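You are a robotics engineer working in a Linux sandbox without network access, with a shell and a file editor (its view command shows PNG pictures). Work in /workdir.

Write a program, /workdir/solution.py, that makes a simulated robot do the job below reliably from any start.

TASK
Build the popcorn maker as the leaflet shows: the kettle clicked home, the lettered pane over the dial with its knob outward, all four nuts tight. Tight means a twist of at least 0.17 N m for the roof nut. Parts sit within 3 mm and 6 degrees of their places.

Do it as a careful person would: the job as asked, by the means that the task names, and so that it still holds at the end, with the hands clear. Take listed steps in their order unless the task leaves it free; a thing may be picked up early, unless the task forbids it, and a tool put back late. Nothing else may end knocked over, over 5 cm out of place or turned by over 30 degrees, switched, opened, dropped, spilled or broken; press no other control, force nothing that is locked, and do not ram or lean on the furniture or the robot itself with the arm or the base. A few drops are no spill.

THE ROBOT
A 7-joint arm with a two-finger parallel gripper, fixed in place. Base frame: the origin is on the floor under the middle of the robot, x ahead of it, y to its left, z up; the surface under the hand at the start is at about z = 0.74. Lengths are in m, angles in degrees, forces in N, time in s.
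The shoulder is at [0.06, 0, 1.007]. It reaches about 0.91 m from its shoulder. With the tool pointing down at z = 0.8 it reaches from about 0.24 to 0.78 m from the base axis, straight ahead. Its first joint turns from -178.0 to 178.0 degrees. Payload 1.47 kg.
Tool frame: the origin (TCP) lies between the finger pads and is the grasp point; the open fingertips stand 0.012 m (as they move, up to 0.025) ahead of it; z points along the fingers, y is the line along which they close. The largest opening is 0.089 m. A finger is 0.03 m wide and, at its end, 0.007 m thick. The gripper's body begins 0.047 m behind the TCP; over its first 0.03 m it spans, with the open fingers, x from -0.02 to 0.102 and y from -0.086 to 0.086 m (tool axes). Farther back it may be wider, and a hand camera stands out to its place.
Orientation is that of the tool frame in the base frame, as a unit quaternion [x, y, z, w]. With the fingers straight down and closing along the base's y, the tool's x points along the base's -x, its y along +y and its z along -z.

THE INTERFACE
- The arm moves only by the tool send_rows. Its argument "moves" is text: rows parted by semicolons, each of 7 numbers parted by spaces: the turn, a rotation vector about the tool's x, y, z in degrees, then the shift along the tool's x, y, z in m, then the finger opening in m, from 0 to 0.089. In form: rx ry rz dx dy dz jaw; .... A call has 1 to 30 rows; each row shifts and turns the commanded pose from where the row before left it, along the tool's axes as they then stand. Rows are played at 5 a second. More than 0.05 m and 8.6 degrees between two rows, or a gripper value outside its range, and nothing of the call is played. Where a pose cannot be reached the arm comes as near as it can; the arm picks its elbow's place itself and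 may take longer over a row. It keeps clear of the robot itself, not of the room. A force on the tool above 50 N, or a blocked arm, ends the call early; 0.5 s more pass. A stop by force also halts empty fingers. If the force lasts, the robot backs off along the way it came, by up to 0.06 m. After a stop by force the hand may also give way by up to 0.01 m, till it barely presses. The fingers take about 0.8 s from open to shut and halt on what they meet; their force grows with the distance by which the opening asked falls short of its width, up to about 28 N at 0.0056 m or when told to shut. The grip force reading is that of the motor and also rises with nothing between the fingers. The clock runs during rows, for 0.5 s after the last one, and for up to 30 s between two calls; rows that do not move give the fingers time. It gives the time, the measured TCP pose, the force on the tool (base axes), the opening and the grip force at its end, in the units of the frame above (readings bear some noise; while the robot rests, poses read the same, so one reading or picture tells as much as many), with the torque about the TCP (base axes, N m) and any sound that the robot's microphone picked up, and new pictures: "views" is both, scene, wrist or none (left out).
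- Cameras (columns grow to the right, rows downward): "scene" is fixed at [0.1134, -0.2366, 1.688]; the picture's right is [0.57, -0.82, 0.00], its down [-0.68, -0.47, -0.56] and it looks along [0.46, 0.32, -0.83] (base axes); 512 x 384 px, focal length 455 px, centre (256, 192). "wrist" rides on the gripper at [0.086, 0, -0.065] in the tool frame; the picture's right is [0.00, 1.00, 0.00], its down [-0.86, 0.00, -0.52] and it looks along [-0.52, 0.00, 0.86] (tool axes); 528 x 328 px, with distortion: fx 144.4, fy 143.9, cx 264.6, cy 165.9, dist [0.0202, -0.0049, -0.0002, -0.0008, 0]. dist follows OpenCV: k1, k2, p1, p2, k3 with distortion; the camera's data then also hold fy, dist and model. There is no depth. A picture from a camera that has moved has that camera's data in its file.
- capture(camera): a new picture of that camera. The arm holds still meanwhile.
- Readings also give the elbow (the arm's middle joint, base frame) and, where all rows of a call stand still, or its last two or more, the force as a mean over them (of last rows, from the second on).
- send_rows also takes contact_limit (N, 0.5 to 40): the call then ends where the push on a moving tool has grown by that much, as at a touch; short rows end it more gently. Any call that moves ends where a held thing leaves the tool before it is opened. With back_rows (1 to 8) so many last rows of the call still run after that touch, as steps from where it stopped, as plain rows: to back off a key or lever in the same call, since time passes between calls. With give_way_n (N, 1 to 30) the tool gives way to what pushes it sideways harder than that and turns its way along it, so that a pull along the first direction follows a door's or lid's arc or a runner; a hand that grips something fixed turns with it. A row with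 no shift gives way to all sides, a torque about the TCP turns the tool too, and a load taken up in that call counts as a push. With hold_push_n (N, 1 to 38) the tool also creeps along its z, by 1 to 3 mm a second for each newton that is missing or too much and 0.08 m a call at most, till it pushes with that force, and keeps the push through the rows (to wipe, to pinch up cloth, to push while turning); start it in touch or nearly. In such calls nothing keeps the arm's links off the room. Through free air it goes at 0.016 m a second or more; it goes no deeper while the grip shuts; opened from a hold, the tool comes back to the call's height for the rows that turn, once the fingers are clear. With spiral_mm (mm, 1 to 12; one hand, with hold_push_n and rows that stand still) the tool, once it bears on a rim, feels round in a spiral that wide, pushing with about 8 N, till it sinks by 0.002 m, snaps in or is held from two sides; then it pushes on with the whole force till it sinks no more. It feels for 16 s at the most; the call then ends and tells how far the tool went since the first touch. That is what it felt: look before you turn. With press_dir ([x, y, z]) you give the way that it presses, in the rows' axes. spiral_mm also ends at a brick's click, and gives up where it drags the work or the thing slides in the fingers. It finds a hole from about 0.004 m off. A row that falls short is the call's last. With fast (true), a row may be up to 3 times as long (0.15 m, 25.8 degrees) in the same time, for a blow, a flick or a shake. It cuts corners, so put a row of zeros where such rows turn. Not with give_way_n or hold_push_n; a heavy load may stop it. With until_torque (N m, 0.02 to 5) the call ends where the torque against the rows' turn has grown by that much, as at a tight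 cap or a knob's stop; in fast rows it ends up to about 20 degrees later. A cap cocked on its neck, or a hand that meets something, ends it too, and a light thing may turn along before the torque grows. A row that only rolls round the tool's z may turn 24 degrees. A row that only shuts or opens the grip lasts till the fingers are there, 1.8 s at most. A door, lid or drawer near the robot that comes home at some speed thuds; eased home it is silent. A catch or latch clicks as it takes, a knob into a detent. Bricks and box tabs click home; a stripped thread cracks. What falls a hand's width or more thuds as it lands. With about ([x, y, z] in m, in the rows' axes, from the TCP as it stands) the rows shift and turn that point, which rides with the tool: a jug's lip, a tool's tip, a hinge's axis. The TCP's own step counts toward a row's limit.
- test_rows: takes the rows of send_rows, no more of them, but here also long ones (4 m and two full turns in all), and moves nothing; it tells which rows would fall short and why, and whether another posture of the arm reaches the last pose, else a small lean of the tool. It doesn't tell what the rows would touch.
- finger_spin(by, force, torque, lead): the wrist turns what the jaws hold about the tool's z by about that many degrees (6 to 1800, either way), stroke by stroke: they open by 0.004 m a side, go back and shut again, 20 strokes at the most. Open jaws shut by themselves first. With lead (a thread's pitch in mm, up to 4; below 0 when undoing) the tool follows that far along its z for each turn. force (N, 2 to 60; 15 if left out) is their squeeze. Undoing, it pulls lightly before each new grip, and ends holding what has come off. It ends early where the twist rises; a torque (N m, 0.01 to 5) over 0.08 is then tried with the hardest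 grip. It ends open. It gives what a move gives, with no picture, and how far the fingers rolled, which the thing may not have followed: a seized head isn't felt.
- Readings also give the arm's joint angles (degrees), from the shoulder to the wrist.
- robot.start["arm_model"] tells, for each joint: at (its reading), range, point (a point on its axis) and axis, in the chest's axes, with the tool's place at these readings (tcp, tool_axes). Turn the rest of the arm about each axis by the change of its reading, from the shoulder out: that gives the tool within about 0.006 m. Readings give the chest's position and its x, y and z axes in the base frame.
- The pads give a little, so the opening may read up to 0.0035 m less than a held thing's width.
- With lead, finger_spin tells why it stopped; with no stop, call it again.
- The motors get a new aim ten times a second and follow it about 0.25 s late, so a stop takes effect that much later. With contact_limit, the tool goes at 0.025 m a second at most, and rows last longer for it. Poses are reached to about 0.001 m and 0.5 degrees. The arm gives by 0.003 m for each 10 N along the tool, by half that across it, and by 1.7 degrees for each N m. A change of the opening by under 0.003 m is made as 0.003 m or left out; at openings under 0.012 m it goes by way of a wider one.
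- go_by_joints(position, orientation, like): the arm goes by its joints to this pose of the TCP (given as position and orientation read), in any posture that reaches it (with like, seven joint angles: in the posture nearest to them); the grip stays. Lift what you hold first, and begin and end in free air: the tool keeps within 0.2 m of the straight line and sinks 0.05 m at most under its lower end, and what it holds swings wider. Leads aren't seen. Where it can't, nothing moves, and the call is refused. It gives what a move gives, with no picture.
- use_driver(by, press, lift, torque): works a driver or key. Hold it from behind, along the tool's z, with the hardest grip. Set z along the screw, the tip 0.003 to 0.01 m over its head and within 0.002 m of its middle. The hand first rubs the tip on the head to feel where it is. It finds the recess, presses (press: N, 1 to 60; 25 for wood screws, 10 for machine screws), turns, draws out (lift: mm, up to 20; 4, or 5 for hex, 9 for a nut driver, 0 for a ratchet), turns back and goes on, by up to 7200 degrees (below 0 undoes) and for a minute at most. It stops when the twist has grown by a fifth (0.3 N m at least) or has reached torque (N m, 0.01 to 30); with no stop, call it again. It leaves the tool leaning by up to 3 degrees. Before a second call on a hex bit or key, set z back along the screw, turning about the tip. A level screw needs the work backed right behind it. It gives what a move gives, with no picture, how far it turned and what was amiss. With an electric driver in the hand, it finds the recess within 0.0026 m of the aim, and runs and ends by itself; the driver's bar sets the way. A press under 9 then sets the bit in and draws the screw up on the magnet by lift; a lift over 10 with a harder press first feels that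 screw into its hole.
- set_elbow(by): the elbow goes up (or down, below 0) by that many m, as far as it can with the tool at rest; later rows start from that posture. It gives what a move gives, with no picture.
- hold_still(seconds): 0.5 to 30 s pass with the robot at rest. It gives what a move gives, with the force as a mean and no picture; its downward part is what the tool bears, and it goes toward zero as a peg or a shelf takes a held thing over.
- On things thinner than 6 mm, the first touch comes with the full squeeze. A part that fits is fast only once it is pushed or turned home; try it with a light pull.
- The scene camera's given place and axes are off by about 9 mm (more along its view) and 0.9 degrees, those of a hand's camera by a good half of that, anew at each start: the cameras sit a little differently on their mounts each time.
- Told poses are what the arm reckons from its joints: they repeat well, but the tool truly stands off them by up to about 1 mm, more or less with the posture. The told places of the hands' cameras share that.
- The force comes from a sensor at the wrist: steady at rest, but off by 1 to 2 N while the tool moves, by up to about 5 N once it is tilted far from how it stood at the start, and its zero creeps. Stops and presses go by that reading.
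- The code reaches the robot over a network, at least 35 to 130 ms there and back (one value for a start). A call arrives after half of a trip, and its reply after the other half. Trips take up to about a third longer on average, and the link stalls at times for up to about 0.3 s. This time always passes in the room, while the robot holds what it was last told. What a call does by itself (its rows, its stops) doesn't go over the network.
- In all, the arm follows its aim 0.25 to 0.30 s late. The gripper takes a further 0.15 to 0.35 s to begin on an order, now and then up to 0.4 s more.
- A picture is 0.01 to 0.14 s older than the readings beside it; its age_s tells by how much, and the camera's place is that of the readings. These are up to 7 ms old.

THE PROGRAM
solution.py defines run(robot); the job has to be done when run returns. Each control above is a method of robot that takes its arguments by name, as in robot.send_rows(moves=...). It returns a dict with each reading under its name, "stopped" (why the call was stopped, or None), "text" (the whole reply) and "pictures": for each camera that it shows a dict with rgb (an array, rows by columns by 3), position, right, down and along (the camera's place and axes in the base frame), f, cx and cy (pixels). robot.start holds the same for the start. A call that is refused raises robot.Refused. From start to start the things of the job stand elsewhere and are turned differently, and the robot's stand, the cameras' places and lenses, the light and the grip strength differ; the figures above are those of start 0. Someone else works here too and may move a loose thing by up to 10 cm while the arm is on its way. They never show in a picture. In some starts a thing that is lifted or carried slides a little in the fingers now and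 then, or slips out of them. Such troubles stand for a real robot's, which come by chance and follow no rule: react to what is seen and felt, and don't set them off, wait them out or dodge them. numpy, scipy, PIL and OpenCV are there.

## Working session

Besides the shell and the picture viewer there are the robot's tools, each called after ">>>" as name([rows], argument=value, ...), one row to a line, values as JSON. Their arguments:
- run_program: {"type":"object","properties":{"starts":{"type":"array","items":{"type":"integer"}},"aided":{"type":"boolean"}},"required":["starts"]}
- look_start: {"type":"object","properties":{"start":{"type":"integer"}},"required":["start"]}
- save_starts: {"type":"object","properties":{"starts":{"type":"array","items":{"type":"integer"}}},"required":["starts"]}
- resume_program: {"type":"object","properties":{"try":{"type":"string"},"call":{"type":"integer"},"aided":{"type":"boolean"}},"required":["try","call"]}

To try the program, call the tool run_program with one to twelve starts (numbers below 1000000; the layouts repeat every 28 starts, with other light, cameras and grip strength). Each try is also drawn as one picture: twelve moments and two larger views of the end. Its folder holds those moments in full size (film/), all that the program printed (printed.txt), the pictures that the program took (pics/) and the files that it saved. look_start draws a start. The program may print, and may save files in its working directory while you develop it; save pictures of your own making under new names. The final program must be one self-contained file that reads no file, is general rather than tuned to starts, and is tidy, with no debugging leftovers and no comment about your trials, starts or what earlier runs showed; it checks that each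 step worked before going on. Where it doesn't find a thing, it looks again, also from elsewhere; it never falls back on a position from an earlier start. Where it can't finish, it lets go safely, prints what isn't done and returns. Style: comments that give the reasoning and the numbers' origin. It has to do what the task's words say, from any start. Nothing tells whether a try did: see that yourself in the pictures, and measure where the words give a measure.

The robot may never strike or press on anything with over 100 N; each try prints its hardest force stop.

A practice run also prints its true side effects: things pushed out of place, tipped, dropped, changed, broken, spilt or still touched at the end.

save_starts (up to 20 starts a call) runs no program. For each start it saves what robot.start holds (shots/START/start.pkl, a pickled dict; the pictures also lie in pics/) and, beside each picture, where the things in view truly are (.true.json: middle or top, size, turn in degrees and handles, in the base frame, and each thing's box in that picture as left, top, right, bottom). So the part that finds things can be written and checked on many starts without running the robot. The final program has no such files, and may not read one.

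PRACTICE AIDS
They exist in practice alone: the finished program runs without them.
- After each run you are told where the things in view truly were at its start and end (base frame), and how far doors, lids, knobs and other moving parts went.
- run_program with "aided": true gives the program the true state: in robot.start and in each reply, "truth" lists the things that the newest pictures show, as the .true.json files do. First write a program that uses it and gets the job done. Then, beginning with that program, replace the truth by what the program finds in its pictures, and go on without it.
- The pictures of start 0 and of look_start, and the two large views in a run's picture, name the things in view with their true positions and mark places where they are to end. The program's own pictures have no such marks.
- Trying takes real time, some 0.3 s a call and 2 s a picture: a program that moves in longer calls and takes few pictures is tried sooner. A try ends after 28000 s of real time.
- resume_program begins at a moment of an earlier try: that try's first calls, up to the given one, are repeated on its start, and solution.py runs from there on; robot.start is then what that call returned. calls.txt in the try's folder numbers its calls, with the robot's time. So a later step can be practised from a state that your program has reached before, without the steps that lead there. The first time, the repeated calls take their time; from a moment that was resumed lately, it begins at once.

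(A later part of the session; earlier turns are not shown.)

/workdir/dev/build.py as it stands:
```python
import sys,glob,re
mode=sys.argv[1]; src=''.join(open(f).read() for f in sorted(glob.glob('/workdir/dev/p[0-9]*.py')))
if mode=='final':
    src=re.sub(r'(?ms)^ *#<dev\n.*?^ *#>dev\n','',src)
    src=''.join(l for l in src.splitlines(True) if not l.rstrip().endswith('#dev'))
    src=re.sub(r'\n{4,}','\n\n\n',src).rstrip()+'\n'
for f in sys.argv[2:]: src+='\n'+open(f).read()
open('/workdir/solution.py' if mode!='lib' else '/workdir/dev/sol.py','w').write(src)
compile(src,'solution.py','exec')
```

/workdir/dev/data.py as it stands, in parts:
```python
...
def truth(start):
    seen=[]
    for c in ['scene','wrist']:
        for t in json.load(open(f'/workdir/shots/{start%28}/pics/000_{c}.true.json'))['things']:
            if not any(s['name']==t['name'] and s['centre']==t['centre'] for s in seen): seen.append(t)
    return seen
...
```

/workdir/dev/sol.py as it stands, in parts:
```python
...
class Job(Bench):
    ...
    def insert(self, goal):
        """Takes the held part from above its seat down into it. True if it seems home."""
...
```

```bash
cd /workdir && cat dev/p3_vision.py; cat tmp/plan1.py; cat dev/lg.sh; cat dev/ed.py
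```

```text
# ---------------------------------------------------------------------------- pictures

def colour(rgb, name):
    """How surely pixels have a colour, by the logs of red over green and blue over green.

    These measure about 0.3 and -1.2 on brass, 1.3 and -0.4 on red paint, -0.05 and 0 on the
    mat, 0.3 and -0.5 on wood, and 0.1 and -0.25 on the pale deck and on paper. Light and
    camera shift them by up to 0.07; shade hardly does.
    """
    logs = np.log(rgb.clip(0) + 4)
    red, blue = logs[..., 0] - logs[..., 1], logs[..., 2] - logs[..., 1]

    def over(value, limit, blur=0.1):
        return np.clip(0.5 + (value - limit) / blur, 0, 1)

    if name == "brass":
        # Wood in deep shade is as yellow as bright brass, but dark brass is yellower still.
        return over(-blue, np.interp(rgb[..., 1], (50, 150), (1.2, 0.72)), 0.2) * over(-red, -0.9)
    if name == "red":
        return over(red, 0.75, 0.3)
    if name == "mat":
        return over(blue - red, -0.15)
    return over(red - blue, 0.1) * over(blue - red, -0.58) * over(logs[..., 1], 4.4, 0.3)


def grain(rgb):
    """Edges as complex numbers: twice the angle across the edge, and a strength up to 1."""
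    logs = np.log(rgb.clip(0) + 16)
    slope = cv2.Sobel(logs, -1, 0, 1, scale=1 / 8) + 1j * cv2.Sobel(logs, -1, 1, 0, scale=1 / 8)
    # The wood's own grain changes the logs by up to 0.04 a pixel.
    return (slope ** 2).mean(2) / ((np.abs(slope) ** 2).mean(2) + 0.06 ** 2)


class View:
    """One picture of the hand camera, with its place corrected by the mount's error."""

    def __init__(self, picture, tcp, gap, mount):
        self.rgb = picture["rgb"].astype(np.float32)
        self.focal = np.array([picture["f"], picture["fy"]])
        self.centre = np.array([picture["cx"], picture["cy"]])
        self.distortion = np.array(picture["dist"], float)
        u, _, vt = np.linalg.svd(np.transpose([picture[k] for k in ("right", "down", "along")]))
        # The camera's axes are told more finely than the tool's, so take those from the
        # picture; the place comes from the arm, so that eye and hand share one frame.
        self.tool = Pose(tcp, u @ vt @ CAMERA.R.T)
        self.told = self.tool @ CAMERA
        self.gap = gap
        self.mount_at(mount)
        self.mask_hand()
        slopes = grain(self.rgb)
        self.grain = np.stack([slopes.real, slopes.imag], -1).astype(np.float32)

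    def mount_at(self, mount):
        self.camera = self.told @ Pose(mount[:3], turn(mount[3:]))
        return self

    def mask_hand(self):
        """Marks in `free` the pixels that the hand itself does not cover."""
        self.free = np.zeros(self.rgb.shape[:2], np.uint8)
        self.free[3:-3, 3:-3] = 1
        boxes = hand_boxes(self.gap)
        for box in (boxes[0], *boxes[6:]):
            self.hide(self.tool(corners(box + [[-0.0015], [0.0015]])))
        self.free[285:] = 0  # from this row on there is only the gripper's body

    def hide(self, points):
        hull = cv2.convexHull(np.round(self.project(points)).astype(np.int32))
        cv2.fillConvexPoly(self.free, hull, 0)

    def project(self, points):
        seen = (np.asarray(points, float) - self.camera.p) @ self.camera.R
        depth = np.maximum(seen[..., 2], 1e-3)
        x, y = seen[..., 0] / depth, seen[..., 1] / depth
        k1, k2, p1, p2, _ = self.distortion
        r = np.minimum(x * x + y * y, 5.0)  # the lens model holds only within the picture
        k = 1 + k1 * r + k2 * r * r
        x, y = np.clip(x, -9, 9), np.clip(y, -9, 9)
        bent = [x * k + 2 * p1 * x * y + p2 * (r + 2 * x * x),
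                y * k + 2 * p2 * x * y + p1 * (r + 2 * y * y)]
        return self.centre + self.focal * np.stack(bent, -1)

    def sample(self, pixels, image=None, how=cv2.INTER_CUBIC):
        pixels = np.atleast_2d(pixels).astype(np.float32)
        grid = pixels if pixels.ndim == 3 else pixels[None]
        values = cv2.remap(self.rgb if image is None else image, grid, None, how)
        return values if pixels.ndim == 3 else values[0]

    def shows(self, pixels):
        return self.sample(pixels, self.free, cv2.INTER_NEAREST) > 0


# An edge is an array of samples: place (3), direction (3), and a sign. Seen with the edge
# running ahead, the sign is 1 if its left is the brighter side, -1 if its right is, else 0.

def line(a, b, count, sign=0):
    a, b = np.array(a, float), np.array(b, float)
    along = (np.arange(count)[:, None] + 0.5) / count
    return np.hstack([a + along * (b - a), np.tile([*unit(b - a), sign], (count, 1))])


def ring(radius, z, count, sign=0, span=(0.0, 360.0)):
    t = np.radians(span[0] + (np.arange(count) + 0.5) / count * (span[1] - span[0]))
    c, s, one = np.cos(t), np.sin(t), np.ones(count)
    return np.stack([radius * c, radius * s, z * one, -s, c, 0 * one, sign * one], 1)


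def placed(edges, pose):
    return np.hstack([pose(edges[:, :3]), edges[:, 3:6] @ pose.R.T, edges[:, 6:]])


QUARTERS = [upright((0, 0, 0), yaw) for yaw in (0, 90, 180, 270)]


def fourfold(*edges):
    return np.vstack([placed(np.vstack(edges), quarter) for quarter in QUARTERS])


def square(half, z, count, sign=0, corner=0.0):
    return fourfold(line((half, corner - half, z), (half, half - corner, z), count, sign))


def shifted(edges, x, y):
    return edges + (x, y, 0, 0, 0, 0, 0)


def cylinder(radius, low, high, eye, count, sign=0, flank=3):
    """The outline of an upright cylinder as seen from `eye`."""
    toward, away = heading_of(eye), np.hypot(*eye[:2])
    if away < 1.3 * radius:
        return ring(radius, high if eye[2] > low else low, count, sign)
    half = np.degrees(np.arccos(radius / away))
    near, far = (low, high) if eye[2] > low else (high, low)
    left, right = radius * level(toward + half), radius * level(toward - half)
    if eye[2] <= low:
        sign = -sign
    return np.vstack([ring(radius, near, count // 2, sign, (toward - half, toward + half)),
                      line(left + near * Z, left + far * Z, flank, sign),
                      ring(radius, far, count // 2, sign, (toward + half, toward + 360 - half)),
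                      line(right + far * Z, right + near * Z, flank, sign)])


def in_picture(view, edges):
    """The samples' pixels, and the unit normals there that point to the edge's left."""
    pixels = view.project(edges[:, :3])
    ahead = view.project(edges[:, :3] + 1e-4 * edges[:, 3:6]) - pixels
    ahead /= np.linalg.norm(ahead, axis=1, keepdims=True) + 1e-12
    return pixels, np.stack([ahead[:, 1], -ahead[:, 0]], 1)


def find_edges(view, edges, reach):
    """For each sample, the best colour step within `reach` pixels across it, and its weight."""
    pixels, normals = in_picture(view, edges)
    offsets = np.arange(-reach - 1, reach + 1.01, 0.25)
    profile = view.sample(pixels[:, None] + offsets[None, :, None] * normals[:, None])
    change, offsets = profile[:, 4:] - profile[:, :-4], offsets[2:-2]
    slope = np.linalg.norm(change, axis=2)
    peaks = np.zeros(slope.shape, bool)
    peaks[:, 2:-2] = (slope[:, 2:-2] >= slope[:, 1:-3]) & (slope[:, 2:-2] > slope[:, 3:-1])
    peaks &= change.sum(2) * edges[:, 6:] >= 0
    best = np.argmax(peaks * np.sqrt(slope) * np.exp(-0.5 * (offsets / reach) ** 2), 1)
    best, each = np.clip(best, 2, len(offsets) - 3), np.arange(len(edges))
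    before, top, after = (slope[each, best + k] for k in (-2, 0, 2))
    vertex = 0.25 * np.clip((before - after) / np.minimum(before - 2 * top + after, -1e-6), -2, 2)
    found = pixels + (offsets[best] + vertex)[:, None] * normals
    # Grain alone gives steps of about 3 grey levels a pixel; 15 is a clear edge.
    weight = np.clip((top - 3) / 12, 0, 1) * peaks.any(1)
    shown = view.shows(pixels)
    return found, normals, weight * shown, shown


def fit_edges(model, sigma, reaches):
    """Fits parameters, 0 at first and likely within `sigma`, so that edges match pictures.

    model(x, fresh) gives [(view, edges)]; it may pick other samples only when `fresh`.
    Returns x and the share of the visible samples that lie on an edge.
    """
    sigma = np.asarray(sigma, float)
    free = np.flatnonzero(sigma)
    x = np.zeros(len(sigma))
    for reach in reaches:
        matches = [find_edges(view, edges, reach) for view, edges in model(x, True)]
        weight, shown = (np.concatenate([match[k] for match in matches]) for k in (2, 3))

        def misses(x):
            return np.concatenate([((view.project(edges[:, :3]) - match[0]) * match[1]).sum(1)
                                   for (view, edges), match in zip(model(x, False), matches)])

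        miss = misses(x)
        slopes = np.stack([(misses(x + 1e-3 * sigma * np.eye(len(x))[k]) - miss) * 1e3
                           for k in free], 1)
        step = np.zeros(len(free))
        for _ in range(6):
            # Samples far off count for little; the others are good to about 0.4 pixels.
            w = weight / (1 + ((miss + slopes @ step) / (0.3 * reach)) ** 2) ** 2 / 0.4 ** 2
            step = -np.linalg.solve(slopes.T @ (slopes * w[:, None]) + np.eye(len(free)),
                                    slopes.T @ (w * miss) + x[free] / sigma[free])
        x[free] += step * sigma[free]
    agree = (np.abs(misses(x)) < 0.7) & (weight > 0.2)
    return x, agree.sum() / max(shown.sum(), 0.3 * len(shown))


def likeness(views, outline, pose, shifts=((0, 0, 0),)):
    """The mean strength of the pictures' edges along an outline, for each shift of its pose."""
    total = count = 0
    for view in views:
        edges = placed(outline(pose.inverse()(view.camera.p)), pose)
        across = (in_picture(view, edges)[1] @ (1j, 1)) ** 2
        pixels = view.project(edges[:, :3] + np.array(shifts)[:, None])
        seen, shown = view.sample(pixels, view.grain, cv2.INTER_LINEAR), view.shows(pixels)
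        total += ((seen[..., 0] * across.real + seen[..., 1] * across.imag) * shown).mean(1)
        count += shown.mean(1)
    return total / np.maximum(count, 0.4 * len(views))


def overlap(views, pieces, pose, name):
    """How well the shadow of some convex pieces covers a patch of one colour, from 0 to 1."""
    both = either = 1e-6
    for view in views:
        hulls = [view.project(pose(piece)) for piece in pieces]
        low, high = np.vstack(hulls).min(0), np.vstack(hulls).max(0)
        cell = (high - low).max() / 32
        corner = (low + high) / 2 - 24 * cell
        shadow = np.zeros((48, 48), np.uint8)
        for hull in hulls:
            points = np.round((hull - corner) / cell * 16).astype(np.int32)
            cv2.fillConvexPoly(shadow, cv2.convexHull(points), 1, shift=4)
        pixels = corner + cell * np.dstack(np.meshgrid(np.arange(48), np.arange(48)))
        patch, shown = colour(view.sample(pixels), name), view.shows(pixels)
        both += (patch * shadow)[shown].sum()
        either += np.maximum(patch, shadow)[shown].sum()
    return both / either


def moved(pose, x, about):
    """The pose shifted by x[:3] and turned by x[3:6] in the frame `about`."""
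    return about @ Pose(x[:3], turn(x[3:6])) @ about.inverse() @ pose


def fit_pose(views, outline, pose, sigma, reaches=(3, 2, 1.5, 1.2), about=None):
    """Refines a thing's pose. outline(eye) gives its edges as seen from there, in its frame."""
    about = about or Pose(pose.p)
    samples = []

    def model(x, fresh):
        now = moved(pose, x, about)
        if fresh:
            samples[:] = [outline(now.inverse()(view.camera.p)) for view in views]
        return [(view, placed(edges, now)) for view, edges in zip(views, samples)]

    x, quality = fit_edges(model, sigma, reaches)
    return moved(pose, x, about), quality


import sys,time; sys.path.insert(0,'/workdir/dev')
from data import *
import sol
L=[]; sol.log=lambda *a:L.append(a)
class Rb:
    start=dict(finger_gap=.089,position=[.46,.2,1.04],orientation=[1,0,0,0],ft_force=[0,0,0],stopped=None,time=0)
    class Refused(Exception): pass
class Mock(Job):
    def seek(s,sort):
        l=sorted([p for p in s.parts if p.sort is sort and not p.built],key=lambda p:-np.hypot(*p.pose.p[:2])); return l[0]
    def inspect(s,p): return True
    def pick(s,part,grip): s.held,s.grip=part,grip; s.out.append(f"{part.sort.name[:4]}:{L[-1][3]:.1f}/{180-(part.pose@grip.tool).tilt:.0f}")
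    def set_down(s,goal): s.held.pose=goal; s.held=None; s.out.append('>>')
    def approach(s,*a): s.out.append(f'base:{L[-1][3]:.1f}')
    def close_on(s,*a): pass
    def release(s): pass
    def close_looks(s,*a): pass
    def measure_base(s,*a): pass
names={'catcher':CATCHER,'popping':KETTLE,'stirrer':STIRRER,'lid':LID,'post':POST,'side':PANE,'hatch':HATCH,'maker roof':ROOF,'nut':NUT}
def make(st):
    j=Mock(Rb); j.out=[]; j.arm.push=lambda *a,**k:True; T=truth(st)
    post=[t for t in T if 'post' in t['name']]; j.floor=fl=Floor.__new__(Floor); fl.pose=Pose((post[0]['centre'][0]+.0995,np.mean([t['centre'][1] for t in post])-.28,MAT))
    j.base=Part(BASE,true_base(st)); j.base.built=True; j.parts=[j.base]
    for k,sort in names.items():
        for t in T:
            if k in t['name']:
                c=np.array(t['centre'])
                if sort in PANES:
                    rk=upright([c[0]+(.008 if sort is HATCH else .0025),c[1],MAT],90); j.parts.append(Part(RACK,rk)); p=rk@Pose(R=turn(-2.5*X))
                elif t['tilt']>30: p=fl.rest(sort,c*(1,1,0),turn(-90*Z)@turn(t['tilt']*X))
                elif t['tilt']>3: p=fl.rest(sort,c*(1,1,0),turn(t['tilt']*level(fl.outward(c)+90))@turn(t['yaw']*Z))
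                else: p=upright([*c[:2],t['foot_top_z'][0]],t['yaw'])
                j.parts.append(Part(sort,p))
    return j
if __name__=="__main__":
  for st in ([int(a) for a in sys.argv[1:]] or range(28)):
    j=make(st)
    t0=time.time()
    try: j.draw_base_nearer()
    except Failed as e: j.out.append('FAIL '+str(e))
    d=[l for l in L if l[0]=='draw'][-1]
    for sort,vac in [(q,v) for q,v in [(q,list(v)) for q,v in STEPS] for _ in v]:
        if not [p for p in j.parts if p.sort is sort and not p.built]: continue
        try:
            seat=j.fetch(sort,vac); vac.remove(min(vac,key=lambda e:flat_distance(e.p,seat.p))); j.held.pose=j.base.pose@seat; j.held.built=True; j.held=None
        except Failed as e:
            j.out.append('FAIL '+str(e)); p=j.seek(sort); p.pose=j.base.pose@vac.pop(); p.built=True
    print(st,np.round(d[1:],3),' '.join(o for o in j.out if not re.match(r'.*:[01]\.\d/',o)) if 0 else ' '.join(o for o in j.out if ':0.' not in o and ':1.' not in o and ':2.' not in o and 'stir:3.4' not in o),f'{time.time()-t0:.0f}s')
#!/bin/bash
# lg.sh RUN from-pattern [to-pattern] [width] [extra exclude]
f=$(ls -d /workdir/runs/$1*|head -1)/log.txt
sed -n "/${2:-.}/,/${3:-ZZZZ}/p" $f | grep -v "cand \|rec \|elbow\|found \|grip 0.0\|grip 0 -> 0.0000\|${5:-ZZZZ}" | sed -E "s/, 'press_dir[^}]*//; s/\| ft_torque[^/]*//; s/\/ ft_torque[^/]*//; s/stopped in row [0-9]*: //; s/the force on the tool changed by as much.*/CONTACT/; s/; the commanded[^|]*//; s/ \| None//; s/ p[0-9]+\] +/] /; s/\{'contact_limit': ([0-9]+)\}/cl\1/; s/\{'hold_push_n': ([0-9]+)\}/push\1/; s/([0-9]\.[0-9]*[1-9])0+ /\1 /g; s/ +/ /g; s/0\.([0-9]{3})/.\1/g; s/mean force[^/]*//; s/it sank and bears again, or is held from two sides/SANK/; s/gap [.0-9]* //" | cut -c1-${4:-170}
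def edit(f,*pairs):
    f='/workdir/dev/'+f; s=open(f).read()
    for a,b in pairs:
        assert a in s,(f,a)
        s=s.replace(a,b)
    open(f,'w').write(s)
def span(f,a,b,new):
    f='/workdir/dev/'+f; s=open(f).read(); i=s.index(a); j=s.index(b,i) if b else len(s)
    open(f,'w').write(s[:i]+new+s[j:])
```

```bash
cd /workdir && cat tmp/m10.py; cat dev/data.py | head -50; grep -n "MISHAP" runs/026_start*/log.txt | cut -c1-170; grep -n "plan nut\|inspect nut" runs/026_start114/log.txt | cut -c1-200 | head -30
```

```text
import sys; sys.path.insert(0,'/workdir/tmp')
from plan1 import *
j=make(6); j.draw_base_nearer()
for sort,vac in [(q,v) for q,v in [(q,list(v)) for q,v in STEPS[:-1]] for _ in v]:
    seat=j.fetch(sort,vac); vac.remove(min(vac,key=lambda e:flat_distance(e.p,seat.p))); j.held.pose=j.base.pose@seat; j.held.built=True; j.held=None
print([(p.sort.name,p.pose) for p in j.parts if not p.built])
for k in range(4):
    n=j.seek(NUT); print(n.pose, heading_of(n.pose.R[:,2]))
    print('spots',np.round(np.array(j.free_spots(n))[:,:2],2).tolist())
    for g in NUT.all_grips:
        t=n.pose@g.tool
        if n.pose.tilt>30 and 120<t.tilt<150 and abs(t.R[2,1])<.35: print('   ',t, round(t.R[2,1],2), j.drawback(t,g.width+.016,j.obstacles(but=n),.05), [round(min(j.drawback(j.floor.rest(NUT,s,turn(y*Z))@g.tool,g.width+.004,j.obstacles(but=n),.04) for y in ROUND),1) for s in j.free_spots(n)])
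    j.shift(n); print('->',n.pose, round(heading_of(n.pose.R[:,2])), j.out[-2:])
import sys,glob,json,os; sys.path.insert(0,'/workdir/dev')
from sol import *
from sol import _DEV
_DEV['on']=False
def load(d,which=None):
    d=glob.glob(f'/workdir/runs/{d}*')[0] if not d.startswith('/') else d
    fs=sorted(glob.glob(d+'/pics/*wrist.png'))[1:]; meta=[json.loads(l) for l in open(d+'/pics.txt')]
    out=[]
    for k,(f,m) in enumerate(zip(fs,meta)):
        if which is not None and k+1 not in which: continue
        p=json.load(open(f[:-4]+'.json')); p['rgb']=cv2.imread(f)[...,::-1]
        v=View(p,np.array(m['tcp']),m['gap'],np.array(m['mount'])); v.number=m['n']; v.meta=m; out.append(v)
    return out
def truth(start):
    seen=[]
    for c in ['scene','wrist']:
        for t in json.load(open(f'/workdir/shots/{start%28}/pics/000_{c}.true.json'))['things']:
            if not any(s['name']==t['name'] and s['centre']==t['centre'] for s in seen): seen.append(t)
    return seen
def true_base(start):
    t=[t for t in truth(start) if 'base' in t['name']][0]; p=upright([*t['centre'][:2],.798],t['yaw']-90); return p+-0.004*p.R[:,0]
def fix_mount(views,base):
    m=np.zeros(6)
    for n,re in((64,(10,8,6,4,3)),(None,(2,1.5,1.2))):
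        E=placed(base_outline(None)[:n],base)
        x,q=fit_edges(lambda x,f:[(v.mount_at(m+x),E) for v in views],[.01,.01,.01,1,1,1],re); m=m+x
    for v in views: v.mount_at(m)
    return m,q
def montage(n=6,f='/workdir/tmp/a.png'):
    ims=_DEV.pop('ims'); n=min(n,len(ims))
    while len(ims)%n: ims.append(np.zeros_like(ims[0]))
    cv2.imwrite(f,np.vstack([np.hstack(ims[i:i+n]) for i in range(0,len(ims),n)]))
S17=[112,114,116,117,118,119,121,123,125,128,132,138]
runs/026_start114/log.txt:451:[965s c521 p103] MISHAP a part slipped out of the fingers
runs/026_start114/log.txt:485:[1102s c596 p120] MISHAP a part slipped out of the fingers
runs/026_start114/log.txt:583:[1650s c724 p152] MISHAP the hand cannot get at the nut
runs/026_start114/log.txt:589:[1672s c734 p155] MISHAP the hand cannot get at the nut
runs/026_start117/log.txt:400:[966s c569 p111] MISHAP the base is no longer where it was
runs/026_start117/log.txt:508:[1292s c663 p141] MISHAP no nut was found
runs/026_start118/log.txt:116:[123s c60 p23] MISHAP the catcher is no longer where it was
runs/026_start118/log.txt:242:[270s c134 p45] MISHAP a part slipped out of the fingers
runs/026_start118/log.txt:398:[516s c273 p76] MISHAP a part slipped out of the fingers
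runs/026_start118/log.txt:657:[1670s c742 p158] MISHAP a move was stopped: stopped in row 23: the force on the tool passed its limit at 50 N (the readings are from after 
runs/026_start118/log.txt:671:[1696s c753 p161] MISHAP a move was stopped: stopped in row 23: the force on the tool passed its limit at 50 N (the readings are from after 
runs/026_start118/log.txt:730:[1756s c783 p172] MISHAP a move was stopped: stopped in row 23: the force on the tool passed its limit at 50 N (the readings are from after 
runs/026_start118/log.txt:789:[1816s c813 p183] MISHAP a move was stopped: stopped in row 23: the force on the tool passed its limit at 50 N (the readings are from after 
runs/026_start118/log.txt:848:[1876s c843 p194] MISHAP a move was stopped: stopped in row 23: the force on the tool passed its limit at 50 N (the readings are from after 
runs/026_start123/log.txt:342:[784s c480 p86] MISHAP the arm does not reach a pose
runs/026_start123/log.txt:473:[1016s c600 p131] MISHAP no side pane was found
runs/026_start123/log.txt:603:[1235s c716 p175] MISHAP no side pane was found
runs/026_start123/log.txt:730:[1438s c826 p215] MISHAP no side pane was found
runs/026_start123/log.txt:856:[1638s c933 p255] MISHAP no side pane was found
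runs/026_start124/log.txt:109:[95s c38 p18] MISHAP the nut is no longer where it was
runs/026_start124/log.txt:114:[114s c48 p21] MISHAP the nut is no longer where it was
runs/026_start124/log.txt:294:[432s c229 p63] MISHAP a part slipped out of the fingers
469:[1036s c562 p112] inspect nut <0.4722 0.1890 0.7524 yaw -85.3 tilt 90.0> 0.6000 [ 1.8 -3.8  0. ]
470:[1036s c562 p112] plan nut <0.4722 0.1890 0.7524 yaw -85.3 tilt 90.0> inf None
471:[1036s c562 p112] plan nut <0.4722 0.1890 0.7524 yaw -85.3 tilt 90.0> 0.0700 (<0.4612 0.1881 0.7693 yaw 4.7 tilt 180.0>, <0.3803 0.2480 0.7693 yaw 93.3 tilt 180.0>)
479:[1083s c585 p118] inspect nut <0.4675 -0.1596 0.7400 yaw -0.0 tilt 0.0> 0.7100 [-0.5 -0.2  0. ]
480:[1083s c585 p118] plan nut <0.4675 -0.1596 0.7400 yaw -0.0 tilt 0.0> 0.4500 (<0.4675 -0.1596 0.7739 yaw -15.0 tilt 180.0>, <0.6919 0.0095 0.9579 yaw 0.1 tilt 180.0>)
531:[1176s c632 p134] inspect nut <0.4657 -0.0262 0.7400 yaw 0.0 tilt 0.0> 0.7200 [-0.8 -0.2  0. ]
532:[1176s c632 p134] plan nut <0.4657 -0.0262 0.7400 yaw 0.0 tilt 0.0> 0.4600 (<0.4657 -0.0262 0.7739 yaw -45.0 tilt 180.0>, <0.6919 0.0095 0.9579 yaw 0.1 tilt 180.0>)
550:[1388s c664 p140] inspect nut <0.3800 0.2592 0.7524 yaw 2.5 tilt 90.0> 0.6100 [-0.2 -2.   0. ]
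551:[1388s c664 p140] plan nut <0.3800 0.2592 0.7524 yaw 2.5 tilt 90.0> 6.3000 (<0.3813 0.2303 0.7705 yaw -87.5 tilt 141.0>, <0.4226 0.3148 0.7690 yaw -15.0 tilt 129.0>)
561:[1437s c690 p146] inspect nut <0.4401 0.3098 0.7400 yaw -0.0 tilt 0.0> 0.7600 [ 0.1 -0.4 -0.2]
562:[1437s c690 p146] plan nut <0.4401 0.3098 0.7400 yaw -0.0 tilt 0.0> 0.4500 (<0.4401 0.3098 0.7739 yaw 45.0 tilt 180.0>, <0.5627 0.0107 0.9579 yaw -0.1 tilt 180.0>)
580:[1650s c724 p152] inspect nut <0.4105 -0.0868 0.7524 yaw 127.7 tilt 90.0> 0.5300 [-0.5 -1.4  3.4]
581:[1650s c724 p152] plan nut <0.4105 -0.0868 0.7524 yaw 127.7 tilt 90.0> inf None
582:[1650s c724 p152] plan nut <0.4105 -0.0868 0.7524 yaw 127.7 tilt 90.0> inf None
586:[1672s c734 p155] inspect nut <0.4095 -0.0855 0.7524 yaw 123.4 tilt 90.0> 0.5200 [-0.6  0.7  0. ]
587:[1672s c734 p155] plan nut <0.4095 -0.0855 0.7524 yaw 123.4 tilt 90.0> inf None
588:[1672s c734 p155] plan nut <0.4095 -0.0855 0.7524 yaw 123.4 tilt 90.0> inf None
626:[1725s c763 p166] inspect nut <0.3991 -0.0628 0.7400 yaw -0.0 tilt 0.0> 0.6700 [-0.4 -0.5  0. ]
627:[1725s c763 p166] plan nut <0.3991 -0.0628 0.7400 yaw -0.0 tilt 0.0> 0.4500 (<0.3991 -0.0628 0.7739 yaw -15.0 tilt 180.0>, <0.5619 -0.1195 0.9579 yaw -15.1 tilt 180.0>)
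679:[1975s c816 p180] inspect nut <0.4140 -0.0823 0.7524 yaw 123.0 tilt 90.0> 0.6300 [-1.6 -2.4  3.4]
680:[1975s c816 p180] plan nut <0.4140 -0.0823 0.7524 yaw 123.0 tilt 90.0> inf None
681:[1975s c816 p180] plan nut <0.4140 -0.0823 0.7524 yaw 123.0 tilt 90.0> 0.4000 (<0.4233 -0.0763 0.7693 yaw 33.0 tilt 180.0>, <0.4191 -0.2518 0.7693 yaw -120.8 tilt 180.0>)
691:[2027s c841 p186] inspect nut <0.4239 -0.2421 0.7524 yaw -32.2 tilt 90.0> 0.5800 [-0.5  0.7 -0.3]
692:[2027s c841 p186] plan nut <0.4239 -0.2421 0.7524 yaw -32.2 tilt 90.0> 5.8300 (<0.4085 -0.2666 0.7705 yaw -122.2 tilt 141.0>, <0.4248 -0.4126 0.7690 yaw -105.0 tilt 129.0>)
700:[2069s c862 p192] inspect nut <0.4192 -0.4313 0.7400 yaw 0.0 tilt 0.0> 0.6900 [-1.5 -1.7  0. ]
701:[2069s c862 p192] plan nut <0.4192 -0.4313 0.7400 yaw 0.0 tilt 0.0> 0.4500 (<0.4192 -0.4313 0.7739 yaw -45.0 tilt 180.0>, <0.6908 -0.1216 0.9579 yaw -15.5 tilt 180.0>)
```

```bash
cd /workdir && cat tmp/lay.py; python3 dev/build.py lib; python3 - <<'E'
import sys; sys.path.insert(0,'dev')
from data import *
for t in truth(16): print(t['name'], np.round(t['centre'],3), t.get('yaw'), t.get('tilt'), t.get('size'))
E
ls shots/16/pics; cp shots/16/pics/000_scene.png tmp/s16.png; python3 -c "
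import cv2
im=cv2.imread('/workdir/shots/16/pics/000_scene.png'); cv2.imwrite('/workdir/tmp/a.png',cv2.resize(im,None,fx=2.2,fy=2.2,interpolation=cv2.INTER_CUBIC))"
```

```text
import sys; sys.path.insert(0,'/workdir/dev')
from data import *
ims=[]
for st in map(int,sys.argv[1:]):
    im=np.full((380,560,3),255,np.uint8); T=truth(st); post=[t for t in T if 'post' in t['name']]; m=np.array((post[0]['centre'][0]+.0995,np.mean([t['centre'][1] for t in post])-.28))
    P=lambda p:(int(280-(p[1]-m[1])*560),int(370-(p[0]-.25)*560))
    cv2.rectangle(im,P(m+(.14,.43)),P(m-(.14,.43)),(200,180,160),1)
    for r in(.5,.76): cv2.circle(im,P((0,0)),int(r*560),(220,220,220),1)
    for t in T:
        c=np.array(t['centre'][:2]); s=t['size']; R=turn(t['yaw']*Z)[:2,:2]
        cv2.polylines(im,[np.array([P(c+R@(a*s[0]/2,b*s[1]/2)) for a,b in((1,1),(1,-1),(-1,-1),(-1,1))])],True,(0,0,200) if t['tilt']>3 else (0,0,0),1)
        if 'pane' not in t['name'] and 'post' not in t['name']: cv2.putText(im,t['name'].split()[-1][:4]+(str(t['tilt']) if t['tilt']>3 else ''),P(c),0,.35,(200,0,0),1)
    cv2.putText(im,f'{st} mat {np.round(m,2)}',(5,14),0,.5,(0,0,0),1); ims.append(im)
from sol import _DEV; _DEV['ims']=ims; montage(3)
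popcorn maker base [0.664 0.09  0.839] -90.0 0 [0.164, 0.172, 0.183]
popcorn catcher [0.613 0.268 0.76 ] -14.0 0 [0.1, 0.1, 0.024]
kernel stirrer [0.453 0.227 0.756] 160.0 0 [0.045, 0.014, 0.032]
kettle lid [ 0.781 -0.232  0.756] 8.0 11 [0.058, 0.058, 0.023]
corner post [0.523 0.475 0.81 ] -90.0 0 [0.02, 0.02, 0.124]
corner post [0.523 0.405 0.81 ] -90.0 0 [0.02, 0.02, 0.124]
corner post [0.523 0.335 0.81 ] -90.0 0 [0.02, 0.02, 0.124]
corner post [0.523 0.265 0.81 ] -90.0 0 [0.02, 0.02, 0.124]
side pane [ 0.726 -0.23   0.807] -90.0 2 [0.117, 0.003, 0.119]
side pane [ 0.661 -0.23   0.807] -90.0 2 [0.117, 0.003, 0.119]
side pane [ 0.596 -0.23   0.807] -90.0 2 [0.117, 0.003, 0.119]
hatch pane [ 0.525 -0.23   0.807] -90.0 2 [0.117, 0.015, 0.119]
popcorn maker roof [0.667 0.452 0.767] -12.0 0 [0.164, 0.164, 0.038]
popping kettle [ 0.714 -0.115  0.772] -119.0 0 [0.056, 0.056, 0.048]
roof nut [0.418 0.119 0.749] -168.0 0 [0.025, 0.025, 0.018]
roof nut [0.463 0.273 0.749] 163.0 0 [0.025, 0.025, 0.018]
000_scene.json
000_scene.png
000_scene.true.json
000_wrist.json
000_wrist.png
000_wrist.true.json
```

View /workdir/tmp/a.png

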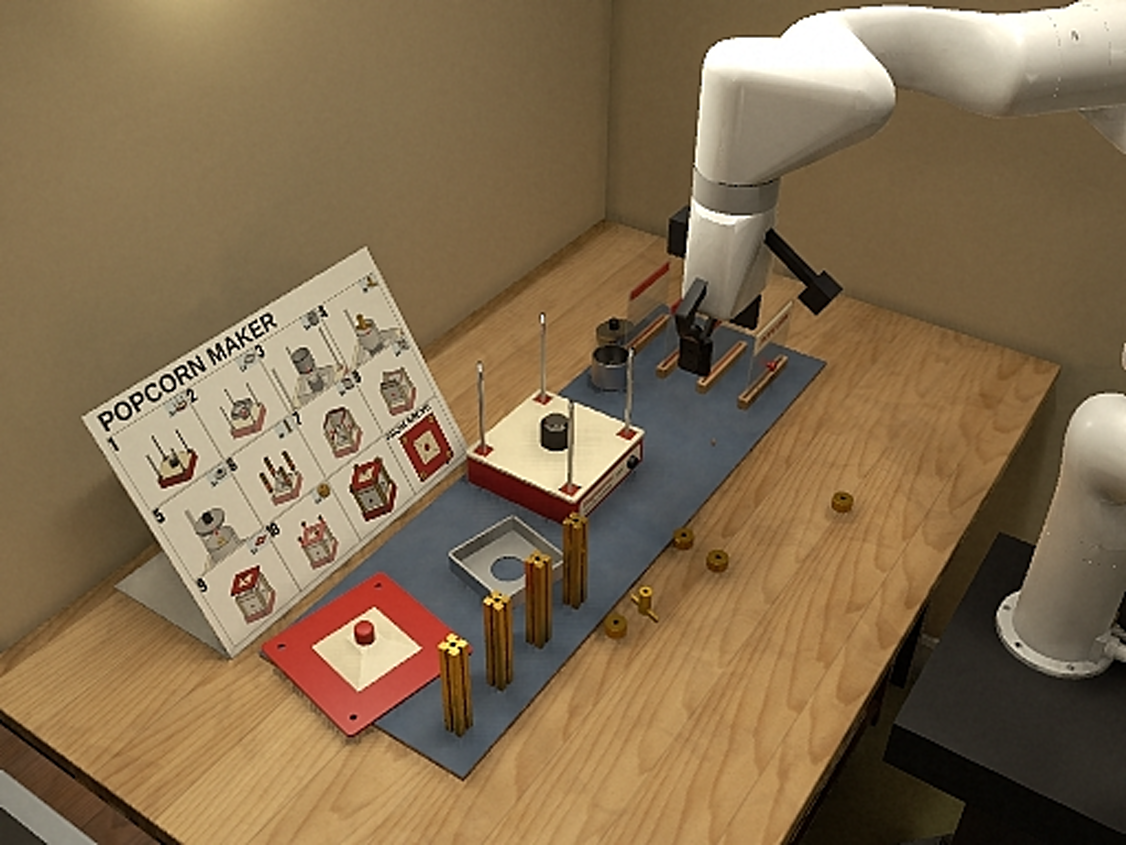

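```bash
cd /workdir && cat runs/02[56]_start*/log.txt | grep "  base <" | awk '{for(i=1;i<=NF;i++) if($i=="q") print substr($(i+1),1,4)}' | sort | uniq -c | awk '{printf "%s:%s ", $2,$1}'; echo; cat runs/02[56]_start*/log.txt | grep "gauge" | awk '{printf "%s/%s ", $5+0,$6+0}'; echo;  cat runs/02[56]_start*/log.txt | grep "SLID" | cut -c1-170; grep -h "pregrasp" runs/02[56]_start*/log.txt | awk '{print $5,$6+0}' | sort | awk '{a[$1]=a[$1]" "$2} END{for(k in a) print k,a[k]}' | cut -c1-250
```

```text
0.38:1 0.43:2 0.44:1 0.53:1 0.54:1 0.55:1 0.57:3 0.61:1 0.62:1 0.63:1 0.64:1 0.66:3 0.67:4 0.68:6 0.69:3 0.70:6 0.71:8 0.72:6 0.73:3 0.74:2 0.75:6 0.76:2 0.77:1 0.78:6 0.79:3 0.81:2 0.82:4 0.84:3 0.85:1 0.86:4 0.87:2 0.88:3 0.89:4 0.90:1 0.91:6 0.92:10 0.93:11 0.94:10 0.95:4 0.96:11 0.97:21 0.98:6 0.99:1 
1.1/0.24 1/0.08 0.9/-0.21 -2.9/-0.13 0.4/0.12 0.3/0.06 0.6/-0.05 0.4/-0.03 0.5/0.09 0.9/0.08 1.1/0.06 0.6/0.29 0.9/-0.09 0.8/-0.01 0.9/0.05 0.8/-0.18 -2.7/2.53 -0.2/0.02 0/-0.02 0.2/-0.21 0.1/0.14 0.1/-0.09 -0.3/0.01 -0.1/-0.03 0.1/0.15 0.1/-0.22 0.3/-0.31 -4.4/-0.14 0/-0.09 -6.7/-0.16 
[220s c112 p40]   held catcher like 0.0900 0.6400 SLID d [ 0.2 -0.  -3.6] 4.3000 TRUE [ 0.6  1.  -3.2] tilt 3 vs 0
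[126s c64 p24]   held catcher like 0.4900 0.6600 SLID d [ 0.2  0.  -1.6] 1.6000 TRUE [ 0.9  0.1 -0. ] tilt 0 vs 0
[562s c320 p78]   held post like 0.5800 0.8200 SLID d [-0.9 -0.4 -2.7] -0.1000 TRUE [ 0.5  0.2 -2. ] tilt 1 vs 0
[126s c65 p24]   held catcher like 0.5800 0.7500 SLID d [-0.3 -0.2 -2.3] 1.4000 TRUE [ 0.6  1.1 -0.8] tilt 0 vs 0
[570s c323 p76]   held post like 0.6200 0.7700 SLID d [-1.3 -0.2 -0.5] -0.8000 TRUE [-0.4  1.1  0.1] tilt 2 vs 1
[134s c68 p25]   held catcher like 0.4500 0.6200 SLID d [ 0.3 -0.  -1.8] 1.7000 TRUE [ 0.6 -0.3 -0.1] tilt 0 vs 0
[589s c331 p79]   held post like 0.6100 0.7500 SLID d [-2.  -0.1 -0.1] -2.2000 TRUE [1.1 0.7 0. ] tilt 1 vs 0
[1059s c574 p115]   held nut like 0.4400 0.7300 SLID d [0.1 0.  2.7] -3.4000 TRUE [ 182.2 -239.6   78.6] tilt 0 vs 90
[124s c66 p25]   held catcher like 0.4600 0.6400 SLID d [ 0.3 -0.  -1.6] 1.5000 TRUE [-0.   0.5 -0.3] tilt 0 vs 0
[226s c107 p40]   held catcher like 0.5500 0.6700 SLID d [ 0.6  0.2 -1.4] 1.7000 TRUE [-0.3  0.5 -0.7] tilt 0 vs 0
[1065s c586 p125]   held roof like 0.3600 0.7900 SLID d [ 0.1 -0.  -3.2] 0.6000 TRUE [-0.3  1.1 -2.7] tilt 0 vs 0
[128s c65 p25]   held catcher like 0.5200 0.6500 SLID d [ 0.3 -0.  -1.3] 1.6000 TRUE [-0.6  0.4 -0.4] tilt 0 vs 0
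[324s c166 p52]   held kettle like 0.4500 0.6300 SLID d [-1.9 -0.1 -4.8] -7.1000 TRUE [-1.6  0.  -3.9] tilt 0 vs 0
[135s c66 p25]   held catcher like 0.5700 0.7100 SLID d [ 0.7  0.1 -1. ] 1.7000 TRUE [ 0.2 -1.4  0.2] tilt 0 vs 0
[394s c224 p55]   held post like 0.5500 0.7500 SLID d [-0.2  0.  -1.4] -0.0000 TRUE [ 0.1 -1.1 -1.3] tilt 0 vs 0
nut  0.01 0.54 0.54 0.55 0.59 0.61 0.62 0.62 0.63 0.63 0.63 0.65 0.67 0.68 0.68 0.68 0.69 0.69 0.7 0.71 0.71 0.71 0.71 0.72 0.72 0.73 0.73 0.73 0.74 0.75 0.75 0.75 0.77 0.77 0.77 0.78 0.78 0.79 0.8 0.8 0.81 0.81 0.81 0.81 0.82 0.82 0.82 0.83 0.83 0.8
kettle  0.49 0.51 0.51 0.55 0.56 0.56 0.57 0.58 0.6 0.65 0.7 0.73 0.74 0.75 0.76
catcher  0.03 0.84 0.87 0.87 0.89 0.9 0.9 0.92 0.92 0.93 0.93 0.93 0.93
base  0.88 0.88 0.88 0.89 0.89 0.9 0.9 0.9 0.91 0.91 0.91
lid  0.71 0.8 0.81 0.82 0.84 0.86 0.88 0.89 0.92 0.93 0.95 0.95
stirrer  0.54 0.55 0.56 0.57 0.62 0.64 0.65 0.66 0.67 0.67 0.7 0.7 0.71
roof  0.79 0.83 0.83 0.83 0.83 0.84 0.84 0.87 0.87 0.89
post  0.56 0.57 0.58 0.59 0.6 0.6 0.61 0.62 0.62 0.64 0.64 0.65 0.65 0.65 0.66 0.67 0.67 0.67 0.68 0.68 0.69 0.69 0.71 0.72 0.72 0.72 0.72 0.72 0.73 0.73 0.73 0.73 0.73 0.73 0.74 0.74 0.74 0.75 0.76 0.77 0.78 0.78 0.78 0.79 0.79 0.81
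```

```bash
cd /workdir && sed -n 95,135p runs/026_start124/log.txt | grep -v "cand\|rec " | cut -c1-200; bash dev/lg.sh 026_start123 "done 10" "MISHAP" 200 | tail -32
```

```text
[44s c29 p14] found nut <0.3911 0.0751 0.7400 yaw 0.0 tilt 0.0> 0.7600
[44s c29 p14] found nut <0.4180 -0.2184 0.7400 yaw -0.0 tilt 0.0> 0.7600
[44s c29 p14] found nut <0.4447 0.1406 0.7400 yaw 0.0 tilt 0.0> 0.7500
[44s c29 p14] found nut <0.5328 0.1521 0.7480 yaw 0.0 tilt 0.0> 0.7200
[44s c29 p14] found stirrer <0.5281 -0.0288 0.7480 yaw 158.8 tilt 0.0> 0.5200
[44s c29 p14]    pane <0.6653 -0.2612 0.7480 yaw 90.3 tilt 1.9> [0.0, 0.0] [0. 0.]
[44s c29 p14]    pane <0.6018 -0.2628 0.7480 yaw 90.2 tilt 2.7> [0.71, 0.0] [0. 0.]
[44s c29 p14]    pane <0.7310 -0.2617 0.7480 yaw 90.3 tilt 2.4> [0.0, 0.0] [0. 0.]
[44s c29 p14]    pane <0.5366 -0.2628 0.7480 yaw 90.5 tilt 2.9> [0.0, 0.05] [0.05 0.  ]
[44s c29 p14] draw 0.0360 0.0062 0.0400
[89s c36 p17] inspect nut <0.5326 0.1522 0.7480 yaw 0.0 tilt 0.0> 0.7500 [-0.3  0.1  0. ]
[89s c36 p17] plan nut <0.5326 0.1522 0.7480 yaw 0.0 tilt 0.0> 0.1100 (<0.5326 0.1522 0.7819 yaw -45.0 tilt 180.0>, <0.4601 -0.1099 0.7739 yaw -15.0 tilt 180.0>)
[95s c38 p18]   pregrasp nut 0.0100 [0.3 0.1 0. ]
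[95s c38 p18] MISHAP the nut is no longer where it was
[97s c39 p18]   grip 0.0487 -> 0.0486 0.1000 [-0.7 -0.1  0.5]
[100s c41 p18] draw 0.0360 0.0062 0.0400
[114s c48 p21] inspect stirrer <0.5447 0.1432 0.7545 yaw -119.5 tilt 90.0> 0.0100 [-1.6 -1.1 -2.5]
[114s c48 p21] MISHAP the nut is no longer where it was
[116s c49 p21]   grip 0.0890 -> 0.0889 0.1000 [-0.4  0.1  0.4]
[124s c54 p21] go_by_joints {'position': [0.46, 0.2, 1.04], 'orientation': [0.9961946980917454, 0.0, 0.08715574274765815, 0.0], 'like': [26.56505117707799, -10.0, 0.0, 120.0, 0.0, 63.22466038200762, 3
[142s c70 p29] found roof <0.6768 0.4470 0.7480 yaw 5.1 tilt 0.0> 0.8300
[142s c70 p29] found catcher <0.6339 0.2716 0.7480 yaw 66.2 tilt 0.0> 0.9400
[755s c461] === done 10 side pane
[766s c468] pane <.5984 -.3299 .748 yaw 90.3 tilt 4.9> [0.5, 0.01] [0. 0.02]
[766s c468] plan side pane <.5984 -.3299 .748 yaw 90.3 tilt 4.9> 3.4 (<.5889 -.3299 .8581 yaw -89.7 tilt 175.1>, <.7003 -.0121 .9084 yaw -90.7 tilt 180.0>)
[774s c472] settle 0 [0.08 0.27 0. ]
[775s c473] grip 0 -> .003 24.6 [ 1.3 0.3 -0.5]
[780s c476] held side pane TRUE [ -0.9 -0.1 -29.8] tilt 0 vs 0
[780s c476] base <.6357 -.0114 .7979 yaw 179.3 tilt 0.0> q 0.71 [ 0.4 -0.1 0. ] -.0200
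[782s c478] missed <.7004 -.0299 1.0615 yaw -90.7 tilt 180.0> [.0005 .0025 .0043] [ .4093 -.2456 .0419] [7.2, 44.0, -25.1, 39.3, 17.8, 99.0, 82.2]
[783s c479] missed <.7004 -.0299 1.0615 yaw -90.7 tilt 180.0> [-.0005 .0022 .0043] [ .3288 -.1641 .366 ] [7.4, 43.5, -25.1, 40.2, 17.6, 98.6, 81.7]
[784s c480] missed <.7004 -.0299 1.0615 yaw -90.7 tilt 180.0> [.0003 .0023 .0043] [ .2443 -.7309 .0419] [8.0, 42.8, -25.4, 41.7, 17.4, 97.4, 81.9]
[784s c480] MISHAP the arm does not reach a pose
```

```bash
cd /workdir && grep -h -B4 "MISHAP a part slipped" runs/02[3-6]_start*/log.txt | grep -v "settle\|pregrasp" | sed -E "s/\| ft_torque.*//; s/\(the readings.*//" | cut -c1-230
```

```text
[117s c62 p22]   grip 0 -> 0.0027 24.3000 [0.4 0.3 0.1]
[120s c65 p23]   rows 14 {} off [ 27.3 210.2  78.4] <0.6669 0.2429 0.9572 yaw 15.2 tilt 180.0> gap 0.0000 F [-0.3  0.1 -0.6] | stopped in row 5: the held thing left the tool; the commanded pose is now the measured one 
[120s c65 p23] MISHAP a part slipped out of the fingers
--
[466s c259 p59]   grip 0 -> 0.0200 27.8000 [0.1 0.2 0.3]
[470s c262 p60]   rows 15 {} off [-110.9  195.8    3.9] <0.5824 0.0747 1.0819 yaw 0.5 tilt 168.2> gap 0.0000 F [ 0.2  0.4 -0.3] | stopped in row 8: the held thing left the tool; the commanded pose is now the measured one 
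[470s c262 p60] MISHAP a part slipped out of the fingers
--
[963s c519 p102]   grip 0 -> 0.0216 28.0000 [0.  0.6 0.3]
[965s c521 p103]   rows 5 {} off [ 0.2 -0.1  0.1] <0.6630 0.3097 0.8270 yaw 46.8 tilt 179.7> gap 0.0000 F [0.6 0.2 0.2] | stopped in row 5: the held thing left the tool; the commanded pose is now the measured one 
[965s c521 p103] MISHAP a part slipped out of the fingers
--
[1098s c593 p119]   grip 0 -> 0.0248 27.8000 [0.4 0.1 1. ]
[1102s c596 p120]   rows 15 {} off [-106.8  -81.2   33.8] <0.5844 -0.0717 1.0207 yaw -6.9 tilt 179.8> gap 0.0000 F [0.5 0.4 0.2] | stopped in row 10: the held thing left the tool; the commanded pose is now the measured on 
[1102s c596 p120] MISHAP a part slipped out of the fingers
--
[268s c132 p44]   grip 0 -> 0.0553 27.7000 [ 0.4 -0.8  0. ]
[270s c134 p45]   rows 5 {} off [-0.2 -0.3  0. ] <0.7010 -0.1861 0.8276 yaw -45.0 tilt 179.7> gap 0.0428 F [ 0.4 -0.6  0.2] | stopped in row 5: the held thing left the tool; the commanded pose is now the measured one 
[270s c134 p45] MISHAP a part slipped out of the fingers
--
[513s c270 p75]   grip 0 -> 0.0200 27.6000 [ 0.9 -0.3 -0.2]
[516s c273 p76]   rows 15 {} off [-39.7 315.6 -25.8] <0.5232 0.3252 1.0539 yaw 0.2 tilt 179.7> gap 0.0000 F [ 0.6 -0.5  0. ] | stopped in row 5: the held thing left the tool; the commanded pose is now the measured one 
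[516s c273 p76] MISHAP a part slipped out of the fingers
--
[430s c227 p62]   grip 0 -> 0.0156 27.0000 [-0.5  0.4  0.1]
[432s c229 p63]   rows 5 {} off [ 1.   0.2 -2.8] <0.5901 -0.1493 0.8128 yaw -60.3 tilt 179.7> gap 0.0000 F [-0.4  0.4 -0.2] | stopped in row 5: the held thing left the tool; the commanded pose is now the measured one 
[432s c229 p63] MISHAP a part slipped out of the fingers
```

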